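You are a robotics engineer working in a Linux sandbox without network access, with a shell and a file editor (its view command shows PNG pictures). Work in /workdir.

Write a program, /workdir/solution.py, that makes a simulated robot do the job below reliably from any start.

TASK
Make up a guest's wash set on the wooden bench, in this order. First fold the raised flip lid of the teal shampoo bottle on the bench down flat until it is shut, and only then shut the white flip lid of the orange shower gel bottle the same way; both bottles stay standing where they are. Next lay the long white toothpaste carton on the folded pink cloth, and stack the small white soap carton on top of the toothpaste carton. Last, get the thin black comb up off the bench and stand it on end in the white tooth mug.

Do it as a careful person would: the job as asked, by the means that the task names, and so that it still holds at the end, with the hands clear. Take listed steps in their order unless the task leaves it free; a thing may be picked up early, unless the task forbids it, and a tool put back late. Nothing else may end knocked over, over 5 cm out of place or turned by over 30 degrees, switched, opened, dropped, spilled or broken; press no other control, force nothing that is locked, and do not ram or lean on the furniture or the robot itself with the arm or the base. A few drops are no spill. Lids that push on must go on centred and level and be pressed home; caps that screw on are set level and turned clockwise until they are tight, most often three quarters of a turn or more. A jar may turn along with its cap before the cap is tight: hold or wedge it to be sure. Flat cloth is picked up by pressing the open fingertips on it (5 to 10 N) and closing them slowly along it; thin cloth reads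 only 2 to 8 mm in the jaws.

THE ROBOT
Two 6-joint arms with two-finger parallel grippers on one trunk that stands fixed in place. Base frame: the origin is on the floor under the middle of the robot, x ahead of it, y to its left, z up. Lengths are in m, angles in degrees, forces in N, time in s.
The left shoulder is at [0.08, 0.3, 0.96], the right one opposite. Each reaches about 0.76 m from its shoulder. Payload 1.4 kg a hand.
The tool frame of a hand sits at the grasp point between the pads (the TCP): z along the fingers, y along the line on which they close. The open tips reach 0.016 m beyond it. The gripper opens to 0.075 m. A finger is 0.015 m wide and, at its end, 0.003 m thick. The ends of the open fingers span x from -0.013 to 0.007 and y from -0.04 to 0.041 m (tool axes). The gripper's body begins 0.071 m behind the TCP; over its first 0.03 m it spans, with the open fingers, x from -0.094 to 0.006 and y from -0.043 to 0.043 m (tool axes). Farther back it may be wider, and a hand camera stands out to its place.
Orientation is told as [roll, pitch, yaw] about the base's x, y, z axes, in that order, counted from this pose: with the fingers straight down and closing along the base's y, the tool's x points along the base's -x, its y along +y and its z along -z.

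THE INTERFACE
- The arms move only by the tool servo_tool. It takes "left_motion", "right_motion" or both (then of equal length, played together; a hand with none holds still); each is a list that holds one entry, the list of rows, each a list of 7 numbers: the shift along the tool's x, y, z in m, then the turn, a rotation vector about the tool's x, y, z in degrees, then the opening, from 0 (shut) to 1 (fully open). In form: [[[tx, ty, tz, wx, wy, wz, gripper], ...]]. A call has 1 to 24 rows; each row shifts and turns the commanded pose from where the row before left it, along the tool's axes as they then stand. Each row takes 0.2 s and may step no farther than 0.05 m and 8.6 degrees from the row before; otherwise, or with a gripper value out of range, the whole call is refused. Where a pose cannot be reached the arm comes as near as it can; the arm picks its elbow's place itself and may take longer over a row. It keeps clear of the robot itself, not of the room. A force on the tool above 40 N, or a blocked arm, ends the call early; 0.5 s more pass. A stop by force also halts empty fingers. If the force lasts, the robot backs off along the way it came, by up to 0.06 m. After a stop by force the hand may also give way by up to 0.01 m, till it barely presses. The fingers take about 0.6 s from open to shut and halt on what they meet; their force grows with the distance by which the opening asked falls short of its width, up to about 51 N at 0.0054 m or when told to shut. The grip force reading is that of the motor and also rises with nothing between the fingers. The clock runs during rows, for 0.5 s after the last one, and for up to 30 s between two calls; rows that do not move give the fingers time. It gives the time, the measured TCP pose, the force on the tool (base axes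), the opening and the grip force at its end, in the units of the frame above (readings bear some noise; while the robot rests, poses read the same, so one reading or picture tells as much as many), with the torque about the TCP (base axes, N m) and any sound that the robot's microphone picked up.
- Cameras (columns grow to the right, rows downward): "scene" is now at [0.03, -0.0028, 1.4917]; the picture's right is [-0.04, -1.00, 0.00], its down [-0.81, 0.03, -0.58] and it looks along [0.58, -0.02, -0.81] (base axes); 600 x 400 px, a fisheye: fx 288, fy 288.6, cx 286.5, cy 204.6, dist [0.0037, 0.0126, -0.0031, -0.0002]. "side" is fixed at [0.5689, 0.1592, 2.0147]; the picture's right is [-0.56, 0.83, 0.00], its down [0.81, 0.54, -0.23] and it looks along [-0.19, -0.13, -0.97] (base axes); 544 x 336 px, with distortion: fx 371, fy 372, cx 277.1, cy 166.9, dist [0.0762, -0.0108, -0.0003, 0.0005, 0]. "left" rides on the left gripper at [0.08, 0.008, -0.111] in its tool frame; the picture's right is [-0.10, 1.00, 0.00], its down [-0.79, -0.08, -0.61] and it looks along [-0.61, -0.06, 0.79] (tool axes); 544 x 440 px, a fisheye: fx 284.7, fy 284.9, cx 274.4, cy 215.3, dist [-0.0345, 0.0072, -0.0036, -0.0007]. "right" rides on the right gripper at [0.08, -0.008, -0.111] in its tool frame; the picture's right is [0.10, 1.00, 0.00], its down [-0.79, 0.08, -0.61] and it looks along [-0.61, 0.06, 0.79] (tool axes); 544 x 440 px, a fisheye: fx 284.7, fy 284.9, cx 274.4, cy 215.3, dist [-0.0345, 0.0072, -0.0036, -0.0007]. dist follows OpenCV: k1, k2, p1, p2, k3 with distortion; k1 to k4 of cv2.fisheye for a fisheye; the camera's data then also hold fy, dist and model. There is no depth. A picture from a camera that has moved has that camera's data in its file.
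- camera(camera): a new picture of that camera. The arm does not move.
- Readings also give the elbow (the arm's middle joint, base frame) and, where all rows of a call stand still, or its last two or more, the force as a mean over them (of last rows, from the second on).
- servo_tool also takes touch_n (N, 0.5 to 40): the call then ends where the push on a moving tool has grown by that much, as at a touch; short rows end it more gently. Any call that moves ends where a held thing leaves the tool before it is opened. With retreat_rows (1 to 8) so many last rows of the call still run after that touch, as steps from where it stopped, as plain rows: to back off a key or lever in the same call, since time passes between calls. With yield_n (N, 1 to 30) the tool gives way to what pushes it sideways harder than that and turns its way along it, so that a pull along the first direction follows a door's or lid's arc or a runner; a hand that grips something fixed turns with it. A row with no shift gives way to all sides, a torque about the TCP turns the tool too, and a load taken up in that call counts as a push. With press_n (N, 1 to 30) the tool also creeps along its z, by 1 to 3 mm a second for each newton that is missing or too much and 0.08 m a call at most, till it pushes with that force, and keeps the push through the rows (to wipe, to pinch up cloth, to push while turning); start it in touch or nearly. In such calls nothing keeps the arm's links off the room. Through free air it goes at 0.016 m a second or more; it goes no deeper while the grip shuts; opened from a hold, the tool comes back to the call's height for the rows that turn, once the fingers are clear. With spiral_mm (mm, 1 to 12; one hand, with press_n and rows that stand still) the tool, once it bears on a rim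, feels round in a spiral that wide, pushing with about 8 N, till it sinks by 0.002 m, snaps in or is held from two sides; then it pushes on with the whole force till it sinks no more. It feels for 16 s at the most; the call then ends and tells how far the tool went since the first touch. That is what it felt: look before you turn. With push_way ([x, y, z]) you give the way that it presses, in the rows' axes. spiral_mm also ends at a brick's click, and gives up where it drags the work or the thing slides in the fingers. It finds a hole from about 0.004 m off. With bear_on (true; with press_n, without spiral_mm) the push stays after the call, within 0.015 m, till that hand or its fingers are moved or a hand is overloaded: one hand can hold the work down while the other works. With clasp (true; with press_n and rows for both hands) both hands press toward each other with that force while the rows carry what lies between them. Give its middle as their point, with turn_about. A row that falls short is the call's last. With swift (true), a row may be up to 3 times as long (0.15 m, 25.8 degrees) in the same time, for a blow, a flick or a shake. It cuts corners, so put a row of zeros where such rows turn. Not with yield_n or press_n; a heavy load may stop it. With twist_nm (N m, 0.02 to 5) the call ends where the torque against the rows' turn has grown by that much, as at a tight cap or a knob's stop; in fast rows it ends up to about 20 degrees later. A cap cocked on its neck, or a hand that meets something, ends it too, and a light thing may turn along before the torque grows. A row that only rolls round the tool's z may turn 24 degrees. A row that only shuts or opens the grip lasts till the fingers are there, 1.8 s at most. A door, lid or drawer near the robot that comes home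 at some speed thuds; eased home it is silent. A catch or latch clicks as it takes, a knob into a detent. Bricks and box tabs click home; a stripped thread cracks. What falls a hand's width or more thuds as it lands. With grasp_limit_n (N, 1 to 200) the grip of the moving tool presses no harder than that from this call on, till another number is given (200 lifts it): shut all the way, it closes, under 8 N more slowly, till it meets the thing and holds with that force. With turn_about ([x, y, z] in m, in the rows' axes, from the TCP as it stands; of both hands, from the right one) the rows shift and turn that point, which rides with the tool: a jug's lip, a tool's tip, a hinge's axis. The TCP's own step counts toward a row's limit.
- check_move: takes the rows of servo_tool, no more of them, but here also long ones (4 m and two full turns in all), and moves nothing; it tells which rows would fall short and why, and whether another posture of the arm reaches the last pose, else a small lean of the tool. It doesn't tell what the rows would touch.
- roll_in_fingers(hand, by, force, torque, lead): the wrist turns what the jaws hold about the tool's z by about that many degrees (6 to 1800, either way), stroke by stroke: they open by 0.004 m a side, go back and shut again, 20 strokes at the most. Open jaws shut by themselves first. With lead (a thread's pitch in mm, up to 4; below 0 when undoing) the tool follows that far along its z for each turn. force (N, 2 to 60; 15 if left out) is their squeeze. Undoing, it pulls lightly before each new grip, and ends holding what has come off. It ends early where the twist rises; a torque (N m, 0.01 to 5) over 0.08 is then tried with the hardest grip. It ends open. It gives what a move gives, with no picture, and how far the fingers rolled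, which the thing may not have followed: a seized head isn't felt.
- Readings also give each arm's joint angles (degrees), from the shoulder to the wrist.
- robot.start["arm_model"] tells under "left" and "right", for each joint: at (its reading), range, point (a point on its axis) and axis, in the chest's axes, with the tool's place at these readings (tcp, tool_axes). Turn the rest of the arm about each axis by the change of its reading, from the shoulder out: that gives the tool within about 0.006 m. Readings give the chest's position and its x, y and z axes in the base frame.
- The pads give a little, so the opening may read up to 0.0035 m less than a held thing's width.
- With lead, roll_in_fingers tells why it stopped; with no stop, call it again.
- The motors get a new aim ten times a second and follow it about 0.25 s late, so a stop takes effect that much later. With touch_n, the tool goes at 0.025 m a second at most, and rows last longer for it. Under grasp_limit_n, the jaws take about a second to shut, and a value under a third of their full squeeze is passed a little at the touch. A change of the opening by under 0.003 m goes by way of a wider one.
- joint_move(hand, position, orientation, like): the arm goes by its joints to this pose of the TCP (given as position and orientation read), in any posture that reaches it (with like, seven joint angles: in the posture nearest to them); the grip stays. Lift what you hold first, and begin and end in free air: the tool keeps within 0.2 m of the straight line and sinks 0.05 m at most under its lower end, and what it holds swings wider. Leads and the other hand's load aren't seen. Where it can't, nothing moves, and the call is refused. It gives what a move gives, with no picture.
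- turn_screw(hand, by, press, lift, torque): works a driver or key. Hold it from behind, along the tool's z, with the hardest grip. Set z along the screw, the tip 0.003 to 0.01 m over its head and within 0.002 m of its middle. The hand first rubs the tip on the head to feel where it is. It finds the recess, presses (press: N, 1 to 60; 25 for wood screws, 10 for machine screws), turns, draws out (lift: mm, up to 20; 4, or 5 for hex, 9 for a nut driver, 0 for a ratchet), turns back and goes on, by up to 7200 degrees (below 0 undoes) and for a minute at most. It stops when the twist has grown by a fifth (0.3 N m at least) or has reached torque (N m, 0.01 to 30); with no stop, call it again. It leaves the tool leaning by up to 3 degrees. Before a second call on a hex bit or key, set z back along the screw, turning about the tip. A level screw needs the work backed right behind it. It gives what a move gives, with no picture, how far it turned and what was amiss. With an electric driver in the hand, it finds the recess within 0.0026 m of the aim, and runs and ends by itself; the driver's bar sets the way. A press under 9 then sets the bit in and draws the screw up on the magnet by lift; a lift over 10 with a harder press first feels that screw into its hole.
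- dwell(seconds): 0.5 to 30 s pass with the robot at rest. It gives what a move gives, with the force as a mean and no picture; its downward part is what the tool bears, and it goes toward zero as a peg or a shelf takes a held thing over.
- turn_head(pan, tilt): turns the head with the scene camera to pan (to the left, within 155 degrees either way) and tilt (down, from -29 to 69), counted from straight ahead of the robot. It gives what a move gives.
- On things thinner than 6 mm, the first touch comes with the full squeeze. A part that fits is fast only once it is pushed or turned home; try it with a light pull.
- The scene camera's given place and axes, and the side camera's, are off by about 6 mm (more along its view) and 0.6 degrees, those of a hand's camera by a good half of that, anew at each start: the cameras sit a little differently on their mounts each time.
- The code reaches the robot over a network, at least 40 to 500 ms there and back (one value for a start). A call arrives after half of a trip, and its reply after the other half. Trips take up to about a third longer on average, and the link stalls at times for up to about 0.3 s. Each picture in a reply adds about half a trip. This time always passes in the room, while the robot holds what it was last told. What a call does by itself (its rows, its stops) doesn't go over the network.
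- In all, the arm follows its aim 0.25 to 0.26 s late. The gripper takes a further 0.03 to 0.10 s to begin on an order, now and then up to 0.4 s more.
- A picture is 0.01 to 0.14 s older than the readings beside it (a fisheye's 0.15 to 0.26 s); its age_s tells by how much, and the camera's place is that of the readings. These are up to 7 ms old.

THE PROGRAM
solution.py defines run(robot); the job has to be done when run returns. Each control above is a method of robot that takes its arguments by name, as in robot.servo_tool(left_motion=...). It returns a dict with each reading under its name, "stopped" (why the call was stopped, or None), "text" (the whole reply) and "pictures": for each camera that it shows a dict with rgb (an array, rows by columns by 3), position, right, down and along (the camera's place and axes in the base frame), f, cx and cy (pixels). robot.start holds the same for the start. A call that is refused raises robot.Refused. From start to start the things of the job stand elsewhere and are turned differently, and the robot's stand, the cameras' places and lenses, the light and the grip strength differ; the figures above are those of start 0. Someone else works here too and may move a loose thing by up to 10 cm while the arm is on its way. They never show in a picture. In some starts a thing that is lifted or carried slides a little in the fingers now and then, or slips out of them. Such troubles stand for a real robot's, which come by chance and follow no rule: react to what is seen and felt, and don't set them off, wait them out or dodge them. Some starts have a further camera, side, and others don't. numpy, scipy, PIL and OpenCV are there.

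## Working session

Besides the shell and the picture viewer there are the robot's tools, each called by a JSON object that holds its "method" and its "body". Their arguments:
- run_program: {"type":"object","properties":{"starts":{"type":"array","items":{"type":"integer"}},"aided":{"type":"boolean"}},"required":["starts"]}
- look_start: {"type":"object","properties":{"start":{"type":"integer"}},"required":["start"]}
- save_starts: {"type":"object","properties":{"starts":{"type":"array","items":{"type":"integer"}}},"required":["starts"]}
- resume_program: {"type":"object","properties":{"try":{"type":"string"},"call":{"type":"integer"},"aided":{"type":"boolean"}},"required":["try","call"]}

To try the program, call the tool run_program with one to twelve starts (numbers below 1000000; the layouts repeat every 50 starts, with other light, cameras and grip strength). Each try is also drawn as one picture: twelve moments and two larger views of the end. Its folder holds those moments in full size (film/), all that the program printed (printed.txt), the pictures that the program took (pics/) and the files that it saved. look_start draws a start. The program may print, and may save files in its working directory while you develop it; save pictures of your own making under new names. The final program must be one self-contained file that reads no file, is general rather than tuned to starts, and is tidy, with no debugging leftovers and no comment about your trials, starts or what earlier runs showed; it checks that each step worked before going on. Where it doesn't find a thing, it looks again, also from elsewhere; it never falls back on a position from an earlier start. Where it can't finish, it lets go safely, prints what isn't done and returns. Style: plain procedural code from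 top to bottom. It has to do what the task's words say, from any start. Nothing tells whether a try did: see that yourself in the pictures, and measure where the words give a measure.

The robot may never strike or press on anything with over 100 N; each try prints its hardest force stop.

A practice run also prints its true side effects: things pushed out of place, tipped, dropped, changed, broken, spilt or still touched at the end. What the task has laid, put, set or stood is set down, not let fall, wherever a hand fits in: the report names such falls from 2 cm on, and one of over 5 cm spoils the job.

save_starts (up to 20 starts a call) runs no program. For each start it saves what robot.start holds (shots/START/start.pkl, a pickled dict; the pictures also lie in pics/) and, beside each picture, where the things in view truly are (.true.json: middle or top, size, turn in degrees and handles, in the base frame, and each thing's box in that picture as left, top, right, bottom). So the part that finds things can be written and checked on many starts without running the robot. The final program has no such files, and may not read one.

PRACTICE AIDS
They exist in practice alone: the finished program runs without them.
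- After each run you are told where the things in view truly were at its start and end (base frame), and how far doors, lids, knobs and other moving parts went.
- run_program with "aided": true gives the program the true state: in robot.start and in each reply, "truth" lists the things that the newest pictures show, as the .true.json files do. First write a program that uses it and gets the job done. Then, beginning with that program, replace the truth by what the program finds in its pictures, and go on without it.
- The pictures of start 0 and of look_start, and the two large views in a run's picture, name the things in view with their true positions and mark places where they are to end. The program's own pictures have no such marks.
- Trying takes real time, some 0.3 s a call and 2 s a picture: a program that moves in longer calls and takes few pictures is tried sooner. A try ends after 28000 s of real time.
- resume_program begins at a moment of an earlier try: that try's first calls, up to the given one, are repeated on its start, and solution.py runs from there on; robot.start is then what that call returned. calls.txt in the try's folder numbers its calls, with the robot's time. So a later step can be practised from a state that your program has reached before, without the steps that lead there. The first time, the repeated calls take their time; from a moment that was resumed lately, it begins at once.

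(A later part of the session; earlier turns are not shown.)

```bash
cd /workdir; cat src/d_plan.py src/e_move.py
```

```text
# ---------------------------------------------------------------- choosing poses and paths

def clearance(hand, joints, gap, load=None, touch=()):
    """How far an arm, with a load (name, pose in the hand), keeps from everything.

    The fingers and the load may come up against the bodies named in touch."""
    frames, carried = links(hand, joints), load[0] if load else None
    parts = [(part, pose, False) for _, part, pose in link_solids(hand, frames)[1:]]
    parts += [(part, pose, True) for _, part, pose in finger_solids(hand, frames[-1], gap)]
    parts += [(part, frames[-1] @ load[1], True) for part in (SHAPES[carried] if load else [])]
    points = np.concatenate([placed(pose, part["skin"]) for part, pose, _ in parts], -2)
    radius = np.concatenate([np.full(len(part["skin"]), part["radius"]) for part, _, _ in parts])
    working = np.concatenate([np.full(len(part["skin"]), works) for part, _, works in parts])
    cells = np.clip(np.round((points[..., :2] - TERRAIN_GRID[0, 0, :2]) / 0.01).astype(int), 0,
                    np.array(terrain["height"].shape) - 1)
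    clutter = terrain["height"][cells[..., X], cells[..., Y]]
    room = np.where(working & (clutter == 0) & (BENCH in touch), 1.0, points[..., Z] - BENCH_TOP - clutter)
    other = HANDS[hand == "left"]
    obstacles = thing_solids((carried,)) + link_solids(other, links(other, true_joints(other)))
    for owner, part, pose in obstacles + [("trunk", TRUNK, shift())]:
        near = length(points - placed(pose, part["middle"][None])) < part["size"] + 0.06 + radius
        near &= ~(working & (owner in touch))
        room[near] = np.minimum(room[near], distance_to(part, pose, points[near]))
    return (room - radius).min(-1)


def distance_to(part, pose, points):
    return (placed(inverse(pose), points) @ part["planes"][:, :3].T + part["planes"][:, 3]).max(-1)


def strain(joints):
    """The cost of a posture near the joints' limits or with a nearly straight elbow."""
    room = joint_room(joints)
    return np.where(room > 4 * DEG, 2 * ramp(room, 14 * DEG, 4 * DEG) + 2 * ramp(joints[..., 2], 45 * DEG, 22 * DEG), np.inf)


def easiest(hand, routes, costs, gap, load=None, touch=(), least=0.004, ample=0.025):
    """Of some routes, each a row of tool poses, the one that costs least with its strain and tightness: (cost, index)."""
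    joints = joints_for(hand, routes)
    costs = costs + strain(joints).max(-1)
    best = (np.inf, None)
    for batch in np.array_split(np.argsort(costs), len(costs) // 12 + 1):
        batch = batch[costs[batch] < best[0] - 0.2]
        if not len(batch):
            break
        room = clearance(hand, joints[batch], gap, load, touch).min(-1)
        totals = np.where(room > least, costs[batch] + 4 * ramp(room, ample, least) ** 2, np.inf)
        if totals.min() < best[0]:
            best = (totals.min(), batch[totals.argmin()])
    return best


def joint_line(hand, start, end, distance, angle):
    """Postures evenly spaced from after start up to end, no farther apart at the tool than a distance and an angle."""
    tools = links(hand, np.linspace(start, end, 9))[-1]
    shifts, turns = difference(tools[:-1], tools[1:])
    count = int(8 * max(length(shifts).max() / distance, length(turns).max() / angle)) + 1
    return np.linspace(start, end, count + 1)[1:]


def free_path(hand, goal, gap, load, room):
    """Waypoints from where the arm is to a posture, keeping room from everything wherever the two ends allow."""
    start = true_joints(hand)
    ends = clearance(hand, np.array([start, goal]), gap, load)
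    tools = links(hand, np.array([start, goal]))[-1]
    inward = unit((SHOULDER[hand] - tools)[:, :3, 3] * [1, 1, 0])
    ways = [[]]
    for up, back in combinations((0.02, 0.04, 0.07, 0.11, 0.16), (0.0, 0.04, 0.1)).T:
        first, last = joints_for(hand, shift(*(back * inward + [0, 0, up]).T) @ tools)
        ways += [[first], [last], [first, last]]
    random = np.random.default_rng(0)
    for spread in np.linspace(0.1, 0.6, 200):
        vias = ways[random.integers(1, 46)]
        ways.append(vias[:len(vias) - 1] + [(start + goal) / 2 + random.normal(0, spread, 6)] + vias[-1:])
    paths = [np.array([start] + vias + [goal]) for vias in ways if all(joint_room(via) > 3 * DEG for via in vias)]
    paths.sort(key=lambda path: length(np.diff(path, axis=0)).sum() + 4 * links(hand, path)[-1][:, Z, 3].max())
    best = (-np.inf, None)
    for path in paths:
        steps = np.concatenate([joint_line(hand, a, b, 0.015, 5 * DEG) for a, b in zip(path, path[1:])])
        gone = np.arange(1, len(steps) + 1)
        wanted = np.minimum(room, np.minimum(ends[0] + 0.002 * gone, ends[1] + 0.002 * (len(steps) - gone)) - 0.004)
        spare = (clearance(hand, steps, gap, load) - wanted).min()
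        if spare >= 0:
            return path[1:]
        if spare > best[0]:
            best = (spare, path[1:])
    if best[0] < -room / 2:
        raise RuntimeError("no clear path")
    return best[1]


def backed_off(poses, distance):
    """Tool poses drawn back along the fingers and upward."""
    return shift(*np.moveaxis(distance * unit([0, 0, 0.6] - poses[..., :3, Z]), -1, 0)) @ poses


def grips(name):
    """Ways to grip a thing across its width, in its own frame: (open hand, hand once it has squared the thing, cost).

    The hand may lean about the closing line, and come in skewed or rolled where it can't reach otherwise."""
    if name == COMB:
        side, back, lean, skew, roll = combinations((0, 180), (-0.05, -0.06, -0.07), (-32, -25, -15, -5, 5),
                                                    (-24, -12, 0, 12, 24), (0,))
        cost, tips = abs(back + 0.06) / 0.02 + ((lean + 22) / 20) ** 2, 0.0
    else:
        backs = (0, 0.015, 0.03, 0.045, 0.06, 0.075) if name == PASTE else (0, 0.01, 0.02, 0.03)
        side, back, lean, skew, roll = combinations((0, 180), backs, (-15, 0, 10, 20, 28, 35, 42, 48),
                                                    (-24, -12, 0, 12, 24), (-24, -16, -8, 0, 8, 16, 24))
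        cost, tips = (back / SIZE[name][X] / 0.22) ** 2 + ((lean - 20) / 25) ** 2, 0.009

    def hand_at(skewed, rolled):
        turned = turn(Z, (side + skewed) * DEG) @ turn(X, rolled * DEG) @ turn(Y, -lean * DEG) @ DOWN
        lowest = np.min([placed(pose, part["skin"])[..., Z].min(-1)
                         for _, part, pose in finger_solids("", turned, OPEN_GAP[name])], 0)
        return shift(-back * np.cos(side * DEG), 0, tips * (1 - abs(rolled) / 40) - lowest) @ turned

    opened, squared = hand_at(skew, roll), hand_at(0, 0)
    approach = np.stack([backed_off(opened, distance) for distance in (0, 0.01, 0.02, 0.03)], 1)
    spare = np.min([distance_to(SHAPES[name][0], shift(), placed(pose, part["skin"])).min((1, 2))
                    for _, part, pose in finger_solids("", approach, OPEN_GAP[name])], 0)
    fits = spare > 0.003
    return opened[fits], squared[fits], (cost + abs(skew) / 8 + abs(roll) / 4 + 3 * ramp(spare, 0.006, 0.003))[fits]


OPEN_GAP = {PASTE: FULL_GAP, SOAP: FULL_GAP, COMB: 0.058}
GRIPS = {name: grips(name) for name in OPEN_GAP}
NEAR = {PASTE: 0.04, SOAP: 0.04, COMB: 0.018}
LIFT = 0.03


def pick_routes(hand, name, grasps):
    """For each grasp: where to look from, where to look again, the grasp, and the lift."""
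    inward = unit((SHOULDER[hand] - grasps)[..., :3, 3] * [1, 1, 0])
    hover = shift(*np.moveaxis(0.015 * inward, -1, 0)) @ backed_off(grasps, 0.08)
    return np.stack([hover, backed_off(grasps, NEAR[name]), grasps, shift(z=LIFT) @ grasps], -3)


def goals(hand, name):
    """Where a thing is to go: (its poses, their costs, what it will touch there)."""
    if name == COMB:
        yaw, end, lean = combinations(np.arange(0, 360, 10), (-1, 1), (-8, 0, 8))
        upright = turn(Z, yaw * DEG) @ turn(Y, (lean - 90) * DEG) @ shift(x=SIZE[COMB][X] / 2) @ turn(Z, (1 - end) * 90 * DEG)
        poses = shift(*pose_of(MUG)[:2, 3], BENCH_TOP + 0.007) @ upright
        poses = shift(*(-0.05 * poses[:, :3, X] * end[:, None] * [1, 1, 0]).T) @ poses
        return np.concatenate([poses, poses @ turn(X, np.pi)]), np.tile(abs(lean) / 5, 2), (MUG, BENCH)
    base = pose_of(CLOTH if name == PASTE else PASTE)
    middle = placed(base, np.array([[0, 0, SIZE[CLOTH if name == PASTE else PASTE][Z]]]))[0]
    inward = unit((SHOULDER[hand][:3, 3] - middle) * [1, 1, 0])
    yaw, nearer = combinations(np.arange(0, 360, 10) * DEG, (0, 0.01, 0.02, 0.03))
    if name == PASTE:
        off_line = np.sin(heading(base) + yaw - np.arctan2(inward[Y], inward[X]))
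        costs, touch = 0.4 * abs(np.cos(2 * yaw)) + 2 * off_line ** 2, (CLOTH,)
    else:
        inward = base[:3, X] * np.sign(base[:3, X] @ inward)
        costs, touch = 3 * abs(np.sin(yaw)), (PASTE,)
    return shift(*(middle + nearer[:, None] * inward).T) @ turn(Z, heading(base) + yaw), costs + (nearer / 0.015) ** 2, touch


def spare_places(name, near):
    """Bare places on the bench near a point, where a thing can be put down: (poses, costs, what it will touch)."""
    marks = np.arange(-0.18, 0.19, 0.03)
    x, y, yaw = combinations(near[X] + marks, near[Y] + marks, np.arange(0, 360, 20) * DEG)
    poses = shift(x, y, BENCH_TOP) @ turn(Z, yaw)
    on_bench = placed(inverse(pose_of(BENCH)) @ poses, box(*SIZE[name]))[..., X].min(-1) > 0.015
    keep = on_bench & (abs(y) < 0.55)
    return poses[keep], np.hypot(x - near[X], y - near[Y])[keep] / 0.06, (BENCH,)


def place_routes(name, poses, in_hand):
    """For each pose of the thing: the tool above it, half way down, there, and drawn back."""
    there = poses @ inverse(in_hand)
    standing = abs(poses[..., Z, X]) > 0.5
    up = np.where(standing[..., None], 0.118 * poses[..., :3, X] * np.sign(poses[..., Z, X])[..., None], [0, 0, LIFT])
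    away = np.where(standing[..., None, None], there @ shift(z=-0.07), backed_off(there, 0.07))
    return np.stack([shift(*np.moveaxis(share * up, -1, 0)) @ there for share in (1, 0.5, 0)] + [away], -3)


def plan_place(hand, name, in_hand, places):
    poses, costs, touch = places
    routes = place_routes(name, poses, in_hand)
    return easiest(hand, routes, costs, OPEN_GAP[name] if name == COMB else FULL_GAP, (name, in_hand), touch, least=0.008)


def onward_costs(hand, name):
    """For each grip, what it costs to bring the thing to its goal with it."""
    squared, which = np.unique(GRIPS[name][1].round(6), axis=0, return_inverse=True)
    places = goals(hand, name)
    return np.array([plan_place(hand, name, inverse(grip), places)[0] for grip in squared])[which.ravel()]


def plan_pick(hand, name, pose, onward):
    """The best grip on a thing at a pose: (cost, index of the grip)."""
    opened, _, costs = GRIPS[name]
    actual, belief["pose"][name] = belief["pose"][name], pose
    touch = (name, BENCH) if surface_under(pose[:3, 3]) == BENCH_TOP else (name, BENCH, CLOTH)
    best = easiest(hand, pick_routes(hand, name, pose @ opened), costs + onward, OPEN_GAP[name], touch=touch, ample=0.018)
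    belief["pose"][name] = actual
    return best


def plan_viewpoint(hand, point, bearing, twist=0.0, room=0.035):
    """A tool pose from which the hand's camera sees a point clear of the fingers, looking about along a bearing."""
    aside = (-28, 28) if held_by(hand) else (0,)
    way, down, distance, roll, pan = combinations(np.arange(-90, 91, 15), (25, 35, 45, 55, 65), (0.22, 0.27, 0.32, 0.38),
                                                  (-40, -20, 0, 20, 40), aside)
    facing = shift(*point) @ turn(Z, bearing + way * DEG) @ turn(Y, (90 + down) * DEG) @ turn(Z, (90 + roll) * DEG)
    eyes = facing @ shift(z=-distance) @ turn(Y, pan * DEG) @ turn(X, -12 * DEG)
    standing = [item for item in thing_solids() if length(item[2][:2, 3] - point[:2]) > 0.05]
    costs = abs(way) / 30 + abs(down - 45) / 20 + abs(distance - 0.28) / 0.08 + abs(roll - twist) / 30
    costs += 10 * covered(point, eyes[:, :3, 3], standing, 0.02)
    routes, name = (eyes @ inverse(belief["pose"][hand]))[:, None], held_by(hand)
    index = easiest(hand, routes, costs, FULL_GAP, name and (name, belief["pose"][name]), least=room, ample=room + 0.02)[1]
    return None if index is None else routes[index, 0]


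# ---------------------------------------------------------------- moving and looking

FRICTION = np.array([0.15, 0.4, 0.45, 0.35, 0.42, 0.38]) * DEG
PAD = np.array([[0.0, 0.0, 0.016]])


def send(robot, hand, rows, **options):
    reply = robot.servo_tool(**{hand + "_motion": [rows]}, **options)
    note_joints(hand, read_pose(reply, hand))
    arms[hand]["gap"] = reply[hand + "_finger_gap"]
    if reply["stopped"]:
        arms[hand].update(aim=arms[hand]["joints"], way=np.zeros(6))
        raise RuntimeError(reply["stopped"])
    return reply


def follow(robot, hand, path, pressing=False):
    """Go through true postures. The aims lead by the joints' friction and by the droop seen after the last free move."""
    arm = arms[hand]
    wanted = path - joint_error(hand, path)
    last_step = wanted[-1] - (wanted[-2] if len(path) > 1 else arm["joints"])
    arm["way"] = np.where(abs(last_step) > 0.08 * DEG, np.sign(last_step), arm["way"])
    stops = np.vstack([arm["aim"], wanted + arm["droop"] + FRICTION * arm["way"]])
    pace = 0.7 if held_by(hand) else 1.0
    aims = [stops[:1]] + [joint_line(hand, a, b, 0.04 * pace, 7 * DEG * pace) for a, b in zip(stops, stops[1:])]
    tools = links(hand, np.concatenate(aims + [stops[-1:]]))[-1]
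    shifts, turns = difference(tools[:-1], tools[1:])
    rows = np.c_[shifts, turns / DEG, np.full(len(shifts), arm["opening"])].tolist()
    heard = [send(robot, hand, rows[i:i + 24]).get("heard") for i in range(0, len(rows), 24)]
    arm["aim"] = stops[-1]
    if not pressing:
        arm["droop"] = arm["aim"] - arm["joints"] - FRICTION * arm["way"]
        if abs(arm["droop"]).max() > 6 * DEG:
            arm.update(aim=arm["joints"], droop=np.zeros(6), way=np.zeros(6))
            raise RuntimeError("the arm fell short")
    return heard


def glide(robot, hand, goal, pressing=False):
    """Move the tool along a straight line."""
    start = tool(hand)
    offset, rotation = difference(start, goal)
    count = int(max(length(offset) / 0.015, length(rotation) / (4 * DEG))) + 1
    shares = np.arange(1, count + 1)[:, None] / count
    steps = shift(*(shares * offset).T)
    steps[:, :3, :3] = Rotation.from_rotvec(shares * rotation).as_matrix()
    path = joints_for(hand, start @ steps)
    if joint_room(path[-1]) < 0:
        raise RuntimeError("out of reach")
    return follow(robot, hand, path, pressing)


def off_by(hand, goal, point=PAD):
    return (placed(tool(hand), point) - placed(goal, point))[0]


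def settle(robot, hand, goal, point=PAD):
    """Glide to a pose and take out what is left, as it shows at a point of the tool."""
    for _ in range(3):
        if length(off_by(hand, goal, point)) > 0.002 or length(difference(tool(hand), goal)[1]) > 0.8 * DEG:
            glide(robot, hand, goal)


def travel(robot, hand, goal, room=0.02):
    """Go to a posture by a clear path."""
    name = held_by(hand)
    gap = max(arms[hand]["gap"], arms[hand]["opening"] * FULL_GAP)
    if abs(goal - true_joints(hand)).max() > 1.5 * DEG:
        follow(robot, hand, free_path(hand, goal, gap, name and (name, belief["pose"][name]), room))


def set_fingers(robot, hand, gap, force=30):
    arms[hand]["opening"] = gap / FULL_GAP
    send(robot, hand, [[0, 0, 0, 0, 0, 0, gap / FULL_GAP]] * 2, grasp_limit_n=force)


def bear_down(robot, hand, goal, depths):
    """Aim ever deeper under a pose, till the tool stays behind because it bears on something."""
    for depth in depths:
        glide(robot, hand, shift(z=-depth) @ goal, pressing=True)
        if off_by(hand, goal)[Z] + depth > 0.004:
            return True
    return False


def look(robot, camera, target=None):
    view = view_of(camera, robot.camera(camera=camera)["pictures"][camera])
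    if BENCH not in belief["pose"]:
        find_bench(view)
    view["seen"] = take_in(view, target)
    return view


def bearing_of(hand, point):
    return np.arctan2(*(point - SHOULDER[hand][:3, 3])[1::-1])


def look_at(robot, hand, point, aside=0.0, twist=0.0, room=0.035, target=None):
    """Bring a hand's camera to see a point. Gives the view, or None if there is no such place."""
    goal = plan_viewpoint(hand, point, bearing_of(hand, point) + aside * DEG, twist, room)
    if goal is None:
        return None
    travel(robot, hand, joints_for(hand, goal), room)
    return look(robot, hand, target)


def park(robot, hand):
    travel(robot, hand, PARKED[hand])


def nearer_hand(point):
    return HANDS[int(point[Y] < 0.05)]


def find(robot, names):
    """See from above where things are; look from elsewhere for those of them that don't show."""
    wanted = set(names) - look(robot, "scene", names[0])["seen"]
    for name in wanted - belief["missing"]:
        point = pose_of(name)[:3, 3]
        view = look_at(robot, nearer_hand(point), point, target=name)
        park(robot, nearer_hand(point))
        wanted -= view["seen"] if view else set()
    for pan, tilt in ((25, 45), (-25, 55), (0, 50)) if wanted else ():
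        robot.turn_head(pan=pan, tilt=tilt)
        wanted -= look(robot, "scene")["seen"]
    for y, aside in itertools.product((0.35, -0.3, 0.15, -0.1), (-30, 30)):
        if wanted:
            point = np.array([pose_of(BENCH)[X, 3] + 0.14, y, BENCH_TOP])
            view = look_at(robot, nearer_hand(point), point, aside)
            park(robot, nearer_hand(point))
            wanted -= view["seen"] if view else set()
    if wanted:
        raise RuntimeError("can't find the " + " or the ".join(sorted(wanted)))


def survey(robot):
    """Clear the head's view, find the things, and learn each arm's errors from a few looks at them."""
    robot.turn_head(pan=0, tilt=50)
    for hand in HANDS:
        glide(robot, hand, shift(z=0.1) @ tool(hand))
        follow(robot, hand, PARKED[hand][None])
    views = []

    def keep(view):
        if view and view["seen"]:
            views.append((view, pose_of(view["camera"]), robot_solids(view["camera"])))
            map_clutter(views)

    keep(look(robot, "scene"))
    for hand, names in (("left", (SOAP, CLOTH, PASTE)), ("right", (SHAMPOO, COMB, MUG))):
        for name, aside, twist, room in zip(names, (0, 25, -25), (0, -35, 35), (0.06, 0.045, 0.035)):
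            if name not in belief["missing"]:
                keep(look_at(robot, hand, pose_of(name)[:3, 3] + [0, 0, 0.03], aside, twist, room))
        park(robot, hand)
```

```bash
cd /workdir; cat src/f_task.py; cat dev/load.py dev/dbg.py dev/u6.py dev/u1.py
```

```text
# ---------------------------------------------------------------- the lids

LID_GAP = 0.01
LID_PUSHER = shift(0.003, 0.0, 0.016)
# Where the fingertips go, as (forward, up) from the hinge: to look, to the raised lid, over, and onto the lid.
LID_LOOK = (-0.06, 0.06)
LID_SWEEP = ((-0.05, 0.028), (-0.02, 0.028), (-0.01, 0.031), (0.0, 0.033), (0.01, 0.032), (0.02, 0.027),
             (0.027, 0.02), (0.03, 0.014))
LID_CLEAR = (0.025, 0.04)


def lid_poses(name, turned, marks):
    forward, up = np.array(marks, float).T
    return pose_of(name) @ HINGES[name] @ shift(forward, 0, up) @ turned[..., None, :, :] @ inverse(LID_PUSHER)


def plan_lid(name):
    """The hand and its orientation, in the bottle's frame, for folding a lid down."""
    yaw, lean = combinations(np.arange(-40, 41, 10), (50, 55, 60, 65, 70, 75))
    turned = turn(Z, yaw * DEG) @ turn(Y, -lean * DEG) @ DOWN
    routes = lid_poses(name, turned, (LID_LOOK, LID_SWEEP[0], LID_SWEEP[-1], LID_CLEAR))
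    (_, index), hand = min(((easiest(hand, routes, abs(yaw) / 15 + abs(lean - 65) / 10, LID_GAP, touch=(name,)), hand)
                            for hand in HANDS), key=lambda plan: plan[0][0])
    if index is None:
        raise RuntimeError("can't reach the lid")
    return hand, turned[index]


def lid_looks_shut(view, name):
    """Whether a picture fits better with the lid down than raised; the belief takes the better one."""
    before, trials = copy.deepcopy(belief), []
    for angle in (LID_OPEN, 0.0):
        belief.update(copy.deepcopy(before))
        belief["lid"][name] = angle
        matched, expected = fit(view)[name]
        trials.append((matched - 0.5 * expected, copy.deepcopy(belief)))
    belief.update(max(trials, key=lambda trial: trial[0])[1])
    return trials[1][0] > max(trials[0][0], 0)


def shut_lid(robot, name):
    find(robot, (name,))
    hand, turned = plan_lid(name)
    set_fingers(robot, hand, LID_GAP)
    travel(robot, hand, joints_for(hand, lid_poses(name, turned, [LID_LOOK])[0]))
    if name not in look(robot, hand, name)["seen"]:
        raise RuntimeError("the bottle isn't where it was")
    settle(robot, hand, lid_poses(name, turned, LID_SWEEP[:1])[0])
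    if name not in look(robot, hand, name)["seen"]:
        raise RuntimeError("the bottle isn't where it was")
    sweep = lid_poses(name, turned, LID_SWEEP)
    settle(robot, hand, sweep[0])
    clicked, pressed = "click" in follow(robot, hand, joints_for(hand, sweep[1:]), pressing=True), False
    for depth in np.arange(0.004, 0.04, 0.004):
        if not clicked and not pressed:
            clicked = "click" in glide(robot, hand, shift(z=-depth) @ sweep[-1], pressing=True)
            pressed = off_by(hand, sweep[-1])[Z] + depth > 0.02
    for pose in lid_poses(name, turned, (LID_CLEAR, LID_LOOK)):
        glide(robot, hand, pose)
    blur(name, 0.001, 0.2 * DEG)
    shut = lid_looks_shut(view_of(hand, robot.camera(camera=hand)["pictures"][hand]), name)
    park(robot, hand)
    return shut and (clicked or pressed)


# ---------------------------------------------------------------- picking up and setting down

def plan_transfer(name):
    """How to move a thing: (hand, grip, None) straight to its goal, or (hand, grip, pose) to a handier place first."""
    pose, onward = pose_of(name), {hand: onward_costs(hand, name) for hand in HANDS}
    cost, grip, hand = min((plan_pick(hand, name, pose, onward[hand]) + (hand,) for hand in HANDS), key=lambda plan: plan[0])
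    if grip is not None:
        return hand, grip, None
    cost, grip, hand = min((plan_pick(hand, name, pose, 0.0) + (hand,) for hand in HANDS), key=lambda plan: plan[0])
    if grip is None:
        raise RuntimeError("can't reach the " + name)
    in_hand = inverse(GRIPS[name][1][grip])
    poses, costs, touch = spare_places(name, pose[:3, 3])
    next_costs = [(GRIPS[name][2] + onward[taker])[GRIPS[name][2] < 3] for taker in HANDS]
    simple = GRIPS[name][0][GRIPS[name][2] < 3]
    reachable = np.isfinite(strain(joints_for(hand, place_routes(name, poses, in_hand))).max(-1))
    poses, costs = poses[reachable], costs[reachable]
    costs = costs + np.min([(strain(joints_for(taker, backed_off(poses[:, None] @ simple, 0.05))) + extra).min(-1)
                            for taker, extra in zip(HANDS, next_costs)], 0)
    best = (np.inf, None)
    for _ in range(25):
        cost, index = plan_place(hand, name, in_hand, (poses, costs, touch))
        if index is None or cost > best[0] - 1:
            break
        again = min(plan_pick(taker, name, poses[index], onward[taker])[0] for taker in HANDS)
        best = min(best, (cost + again / 2, poses[index]), key=lambda plan: plan[0])
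        costs[index] = np.inf
    if best[1] is None:
        raise RuntimeError("no place to take a new grip on the " + name)
    return hand, grip, best[1]


def moved_since(name, pose):
    corners = box(*SIZE[name])
    return length(placed(pose_of(name), corners) - placed(pose, corners)).max()


def pick_up(robot, name):
    """Come near a thing, looking again on the way, grip it and lift it. Gives the hand and the place planned for it."""
    hand = None
    for _ in range(4):
        planned, last_hand = pose_of(name).copy(), hand
        hand, grip, stopover = plan_transfer(name)
        if last_hand not in (None, hand):
            park(robot, last_hand)
        opened, squared = GRIPS[name][0][grip], GRIPS[name][1][grip]
        set_fingers(robot, hand, OPEN_GAP[name])
        travel(robot, hand, joints_for(hand, pick_routes(hand, name, planned @ opened)[0]))
        if name not in look(robot, hand, name)["seen"]:
            raise RuntimeError("the " + name + " isn't where it was")
        if moved_since(name, planned) > 0.012:
            continue
        settle(robot, hand, pick_routes(hand, name, pose_of(name) @ opened)[1])
        if name in look(robot, hand, name)["seen"] and moved_since(name, planned) < 0.016:
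            break
        glide(robot, hand, backed_off(tool(hand), 0.04))
    else:
        raise RuntimeError("the " + name + " can't be made out from near")
    _, near, grasp, _ = pick_routes(hand, name, pose_of(name) @ opened)
    settle(robot, hand, near)
    if name == COMB:
        glide(robot, hand, backed_off(grasp, 0.008))
        bear_down(robot, hand, grasp, (0.007, 0.011, 0.015))
    else:
        glide(robot, hand, backed_off(grasp, 0.018), pressing=True)
        glide(robot, hand, grasp, pressing=True)
        if length(off_by(hand, grasp)) > 0.012:
            raise RuntimeError("the fingers came down on something")
    set_fingers(robot, hand, 0.0)
    belief["handled"].add(name)
    if abs(arms[hand]["gap"] - SIZE[name][Y]) > 0.007:
        raise RuntimeError("missed the " + name)
    put(name, inverse(squared), IN_FINGERS, hand)
    glide(robot, hand, shift(z=LIFT) @ grasp)
    settle(robot, hand, shift(z=LIFT) @ grasp)
    check_hold(robot, hand, name)
    return hand, stopover


def check_hold(robot, hand, name):
    if abs(arms[hand]["gap"] - SIZE[name][Y]) > 0.007:
        raise RuntimeError("lost the " + name)
    return look(robot, hand)["seen"]


def set_down(robot, hand, name, places):
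    """Carry the held thing to the best of the places that a function gives, lower it till it rests, and let go."""
    for _ in range(4):
        index = plan_place(hand, name, belief["pose"][name], places())[1]
        if index is None:
            raise RuntimeError("can't set the " + name + " down as it is held")
        planned = place_routes(name, places()[0][index], belief["pose"][name])[0]
        travel(robot, hand, joints_for(hand, planned))
        look(robot, "scene")
        check_hold(robot, hand, name)
        if belief["missing"] & set(places()[2]):
            raise RuntimeError("the place for the " + name + " isn't where it was")
        goal = places()[0][index]
        above, half_way, there, away = place_routes(name, goal, belief["pose"][name])
        if length(difference(planned, above)[0]) < 0.012 and length(difference(planned, above)[1]) < 5 * DEG:
            break
    else:
        raise RuntimeError("the " + name + " won't keep still")
    corners = placed(goal, box(*SIZE[name]))
    foot = placed(inverse(there), corners[np.argsort(corners[:, Z])[:8]].mean(0)[None])
    settle(robot, hand, above, foot)
    if name == COMB:
        for share in (0.25, 0.45, 0.7):
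            step = shift(*(share * (there - above)[:3, 3])) @ above
            glide(robot, hand, step, pressing=True)
            if off_by(hand, step)[Z] > 0.012:
                glide(robot, hand, above)
                raise RuntimeError("the comb caught on the mug")
    else:
        settle(robot, hand, half_way, foot)
    if not bear_down(robot, hand, there, (0.0, 0.005, 0.01, 0.015, 0.02, 0.025)):
        raise RuntimeError("nothing bears the " + name)
    let_go(robot, hand, name)
    glide(robot, hand, tool(hand) @ inverse(there) @ away)


def let_go(robot, hand, name):
    put(name, pose_of(name), SET_DOWN)
    set_fingers(robot, hand, FULL_GAP)


def transfer(robot, name, onto):
    """Bring a thing to its goal, by way of a new grip where needed. Gives the hand that set it down there."""
    for _ in range(3):
        find(robot, (name, onto))
        hand, stopover = pick_up(robot, name)
        if stopover is None:
            set_down(robot, hand, name, lambda: goals(hand, name))
            return hand
        poses, _, touch = spare_places(name, stopover[:3, 3])
        offsets, turns = difference(stopover, poses)
        places = (np.r_[stopover[None], poses], np.r_[0, 1 + length(offsets) / 0.02 + length(turns) / 0.2], touch)
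        set_down(robot, hand, name, lambda: places)
        look(robot, hand, name)
        park(robot, hand)
    raise RuntimeError("found no grip that brings the " + name + " to its place")


def rests_on(name, base):
    """Whether a thing lies level on another, well inside its edges."""
    pose = pose_of(name)
    height = placed(inverse(pose_of(base)), pose[None, :3, 3])[0, Z]
    return lies_over(base, pose[:3, 3], -0.2 * SIZE[base][Y]) and abs(height - SIZE[base][Z]) < 0.014 and pose[Z, Z] > 0.98


def lay_carton(robot, name):
    base = CLOTH if name == PASTE else PASTE
    hand = transfer(robot, name, base)
    look(robot, hand, name)
    park(robot, hand)
    find(robot, (name, CLOTH))
    return rests_on(PASTE, CLOTH) and rests_on(name, base)


def comb_in_mug(view):
    """Whether something dark crosses the mug's white mouth."""
    marks, eye = np.arange(-0.026, 0.027, 0.001), pose_of(view["camera"])
    mouth = block(marks, marks, (SIZE[MUG][Z],))
    points = placed(pose_of(MUG), mouth[length(mouth[:, :2]) < 0.026])
    pixels, clear = project(view, eye, points)
    clear &= ~covered(eye[:3, 3], points, thing_solids((MUG, COMB)) + robot_solids(view["camera"]), 0.004)
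    light = sample(view["maps"]["light"], pixels[None])[0][clear]
    return clear.mean() > 0.7 and np.mean(light < np.percentile(light, 85) - 0.6) > 0.06


def stand_comb(robot, name):
    hand = transfer(robot, name, MUG)
    park(robot, hand)
    del belief["pose"][COMB], belief["holder"][COMB]
    belief["missing"].add(COMB)
    if comb_in_mug(look(robot, "scene", MUG)):
        return True
    view = look_at(robot, hand, pose_of(MUG)[:3, 3] + [0, 0, 0.1], room=0.09)
    park(robot, hand)
    return bool(view) and comb_in_mug(view)


# ---------------------------------------------------------------- the job

def clear_hands(robot):
    """After a trouble: put down what is held, open the hands and take them out of the way."""
    for hand in HANDS:
        name = held_by(hand)
        if name:
            set_fingers(robot, hand, 0.0)
        if name and arms[hand]["gap"] > 0.02:
            places = spare_places(name, pose_of(name)[:3, 3])
            set_down(robot, hand, name, lambda: places)
        elif name:
            pose = pose_of(name)
            put(name, shift(*pose[:2, 3], surface_under(pose[:3, 3])) @ turn(Z, heading(pose)), DISTURBED)
            belief["missing"].add(name)
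        if abs(true_joints(hand) - PARKED[hand]).max() > 5 * DEG:
            if arms[hand]["opening"] == 0:
                set_fingers(robot, hand, FULL_GAP if name != COMB else OPEN_GAP[COMB])
            routes = np.stack([backed_off(tool(hand), 0.05), tool(hand) @ shift(z=-0.05), shift(z=0.03) @ tool(hand)])
            index = easiest(hand, routes[:, None], np.arange(3.0), arms[hand]["gap"], least=-0.01)[1]
            if index is not None:
                glide(robot, hand, routes[index])
            park(robot, hand)


STEPS = (("shut the shampoo bottle's lid", shut_lid, SHAMPOO),
         ("shut the shower gel bottle's lid", shut_lid, GEL),
         ("lay the toothpaste carton on the cloth", lay_carton, PASTE),
         ("stack the soap carton on the toothpaste carton", lay_carton, SOAP),
         ("stand the comb in the mug", stand_comb, COMB))


def attempt(robot, action, *arguments):
    try:
        return action(robot, *arguments)
    except (RuntimeError, robot.Refused) as trouble:
        print("Trouble:", trouble)
        return False


def run(robot):
    begin(robot.start)
    attempt(robot, survey)
    for number, (_, action, name) in enumerate(STEPS):
        for _ in range(6):
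            if attempt(robot, action, name):
                break
            attempt(robot, clear_hands)
        else:
            print("Not done:", "; ".join(text for text, _, _ in STEPS[number:]))
            return
    print("The wash set is made up.")
import glob
SRC=''.join(open(f).read() for f in sorted(glob.glob('/workdir/src/?_*.py')))
open('/workdir/dev/_all.py','w').write(SRC)
exec(compile(SRC,'/workdir/dev/_all.py','exec')); exec(open('/workdir/dev/dbg.py').read())
# offline helpers; exec'd on top of the program's namespace
import pickle, sys, time, glob, json
np.set_printoptions(suppress=True,precision=2,linewidth=200)
TRUE={SHAMPOO:'shampoo bottle',GEL:'shower gel bottle',CLOTH:'folded cleaning cloth',MUG:'tooth mug',PASTE:'toothpaste box',SOAP:'soap box',COMB:'comb'}
SHORT={SHAMPOO:'teal',GEL:'oran',CLOTH:'clot',MUG:'mug',PASTE:'past',SOAP:'soap',COMB:'comb',BENCH:'bnch','left fingers':'fing','right fingers':'fing'}
def start_truth(s):
    T={}
    for f in glob.glob(f'/workdir/shots/{s%50}/pics/*.true.json'):
        for t in json.load(open(f))['things']: T[t['name']]=t
    return T
def true_pose(T,n):
    t=T[TRUE[n]]; return shift(t['centre'][0],t['centre'][1],BENCH_TOP)@turn(Z,0 if n in(SHAMPOO,GEL,MUG) else t['yaw']*DEG)
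def err(n,T):
    if n not in belief['pose'] or TRUE[n] not in T: return None
    p=pose_of(n); t=T[TRUE[n]]; c=placed(p,np.array([[0,0,SIZE[n][2]/2]]))[0]; per=90 if n==CLOTH else 180
    return np.r_[(c-t['centre'])*1000,0 if n==MUG else (heading(p)/DEG-t.get('yaw',0)+(90 if n in LIDS else 0)+per/2)%per-per/2]
def sheet(ims,cols,name):
    h=max(i.shape[0] for i in ims); w=max(i.shape[1] for i in ims); rows=-(-len(ims)//cols)
    W=np.zeros((rows*h,cols*w,3),np.uint8)
    for i,m in enumerate(ims):
        if m.ndim==2: m=np.dstack([m]*3)
        W[i//cols*h:i//cols*h+m.shape[0],i%cols*w:i%cols*w+m.shape[1]]=m
    cv2.imwrite(name,W[...,::-1])
def overlay(view,S=1,mask=False):
    im=cv2.resize((np.clip(view['rgb']/255,0,1)**.75*255).astype(np.uint8),None,fx=S,fy=S,interpolation=cv2.INTER_CUBIC); eye=pose_of(view['camera'])
    o,c,p,n=outlines(view)
    for a in project(view,eye,p)[0]: cv2.circle(im,tuple(np.round((a+.5)*S-.5).astype(int)),1,(0,255,0),-1)
    if mask:
        for ow,part,pose in robot_solids(view['camera']):
            P=placed(pose,(part['skin'][:,None]+part['radius']*unit(block(*[(-1,0,1)]*3))).reshape(-1,3)); uv,ok=project(view,eye,P)
            if ok.sum()>3: cv2.polylines(im,[cv2.convexHull((uv[ok]*S).astype(np.int32))],True,(255,0,0),1)
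    return im
def tstr(t): return ' '.join('%s %d/%d'%(SHORT[n],*t[n]) for n in t if t[n][1])
exec(open('/workdir/dev/load.py').read())
print({n:len(g[0]) for n,g in GRIPS.items()},[len(p['skin']) for _,p in LINK_SHAPES+FINGERS])
def desc(n,g):
    o=GRIPS[n][0][g]; sq=GRIPS[n][1][g]; r=Rotation.from_matrix((o@DOWN)[:3,:3]).as_euler('ZXY',degrees=True)
    return 'x%.0f yaw%.0f roll%.0f lean%.0f'%(o[0,3]*1000,r[0],r[1],-r[2])
def setup(s):
    st=pickle.load(open(f'shots/{s}/start.pkl','rb')); T=start_truth(s); begin(st)
    put(BENCH,shift(T['shampoo bottle']['centre'][0]-.129,0,.85),JUST_FOUND)
    for n in THINGS: put(n,true_pose(T,n),JUST_FOUND)
    for h in HANDS: arms[h]['joints']=PARKED[h].copy()
def job(s):
    setup(s); out=[]; t0=time.process_time()
    for n in(SHAMPOO,GEL):
        h,R=plan_lid(n); out.append(h[0]+'%.0f,%.0f'%tuple(Rotation.from_matrix((R@DOWN)[:3,:3]).as_euler('ZXY',degrees=True)[[0,2]]*[1,-1])); belief['lid'][n]=0
    for n in(PASTE,SOAP,COMB):
        for k in range(3):
            try: h,g,stop=plan_transfer(n)
            except RuntimeError as e: out.append('FAIL %s'%e); break
            ih=inverse(GRIPS[n][1][g]); rt=pick_routes(h,n,pose_of(n)@GRIPS[n][0][g]); c1=plan_pick(h,n,pose_of(n),np.where(np.arange(len(GRIPS[n][0]))==g,0,np.inf))[0]
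            pl=goals(h,n) if stop is None else (stop[None],np.zeros(1),(BENCH,)); c,i=plan_place(h,n,ih,pl)
            try:
                p0=free_path(h,joints_for(h,rt[0]),OPEN_GAP[n],None,.02); arms[h]['joints']=joints_for(h,rt[3]); pr=place_routes(n,pl[0][i],ih)
                p1=free_path(h,joints_for(h,pr[0]),.04,(n,ih),.02); put(n,pl[0][i],JUST_FOUND); arms[h]['joints']=joints_for(h,pr[3]); p2=free_path(h,PARKED[h],.075,None,.02); pp='%d%d%d'%(len(p0),len(p1),len(p2))
            except RuntimeError as e: pp='NOPATH'; put(n,pl[0][i],JUST_FOUND)
            arms[h]['joints']=PARKED[h].copy()
            out.append('%s %s %s c%.1f+%.1f %s%s'%(SHORT[n],h[0],desc(n,g),c1,c,pp,'' if stop is None else ' STOP(%.2f %.2f %.0f)'%(*stop[:2,3],heading(stop)/DEG)))
            if stop is None: break
    print(s,'%.0fs'%(time.process_time()-t0),' | '.join(out),flush=True)
if __name__=='__main__':
    for s in map(int,sys.argv[1:]): job(s)
exec(open('/workdir/dev/load.py').read())
ims=[]; fit0=fit; last={}
for s in map(int,sys.argv[1:]):
    st=pickle.load(open(f'shots/{s}/start.pkl','rb')); T=start_truth(s); t0=time.process_time()
    begin(st); v=view_of('scene',st['pictures']['scene']); find_bench(v); seen=take_in(v); t1=time.process_time()-t0
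    b=copy.deepcopy(belief); t=fit(v); belief.update(b)
    print(s,'%.1fs'%t1,' '.join('%s %s'%(SHORT[n],'--' if err(n,T) is None else '%d/%d[%.0f %.0f]'%(*t[n],length(err(n,T)[:2]),err(n,T)[3])) for n in THINGS),'bench %.0f'%((pose_of(BENCH)[0,3]-T['shampoo bottle']['centre'][0]+.129)*1000))
    ims.append(overlay(v,1.4,True)[70:420])
sheet(ims[:6],2,'view/a.png')
```

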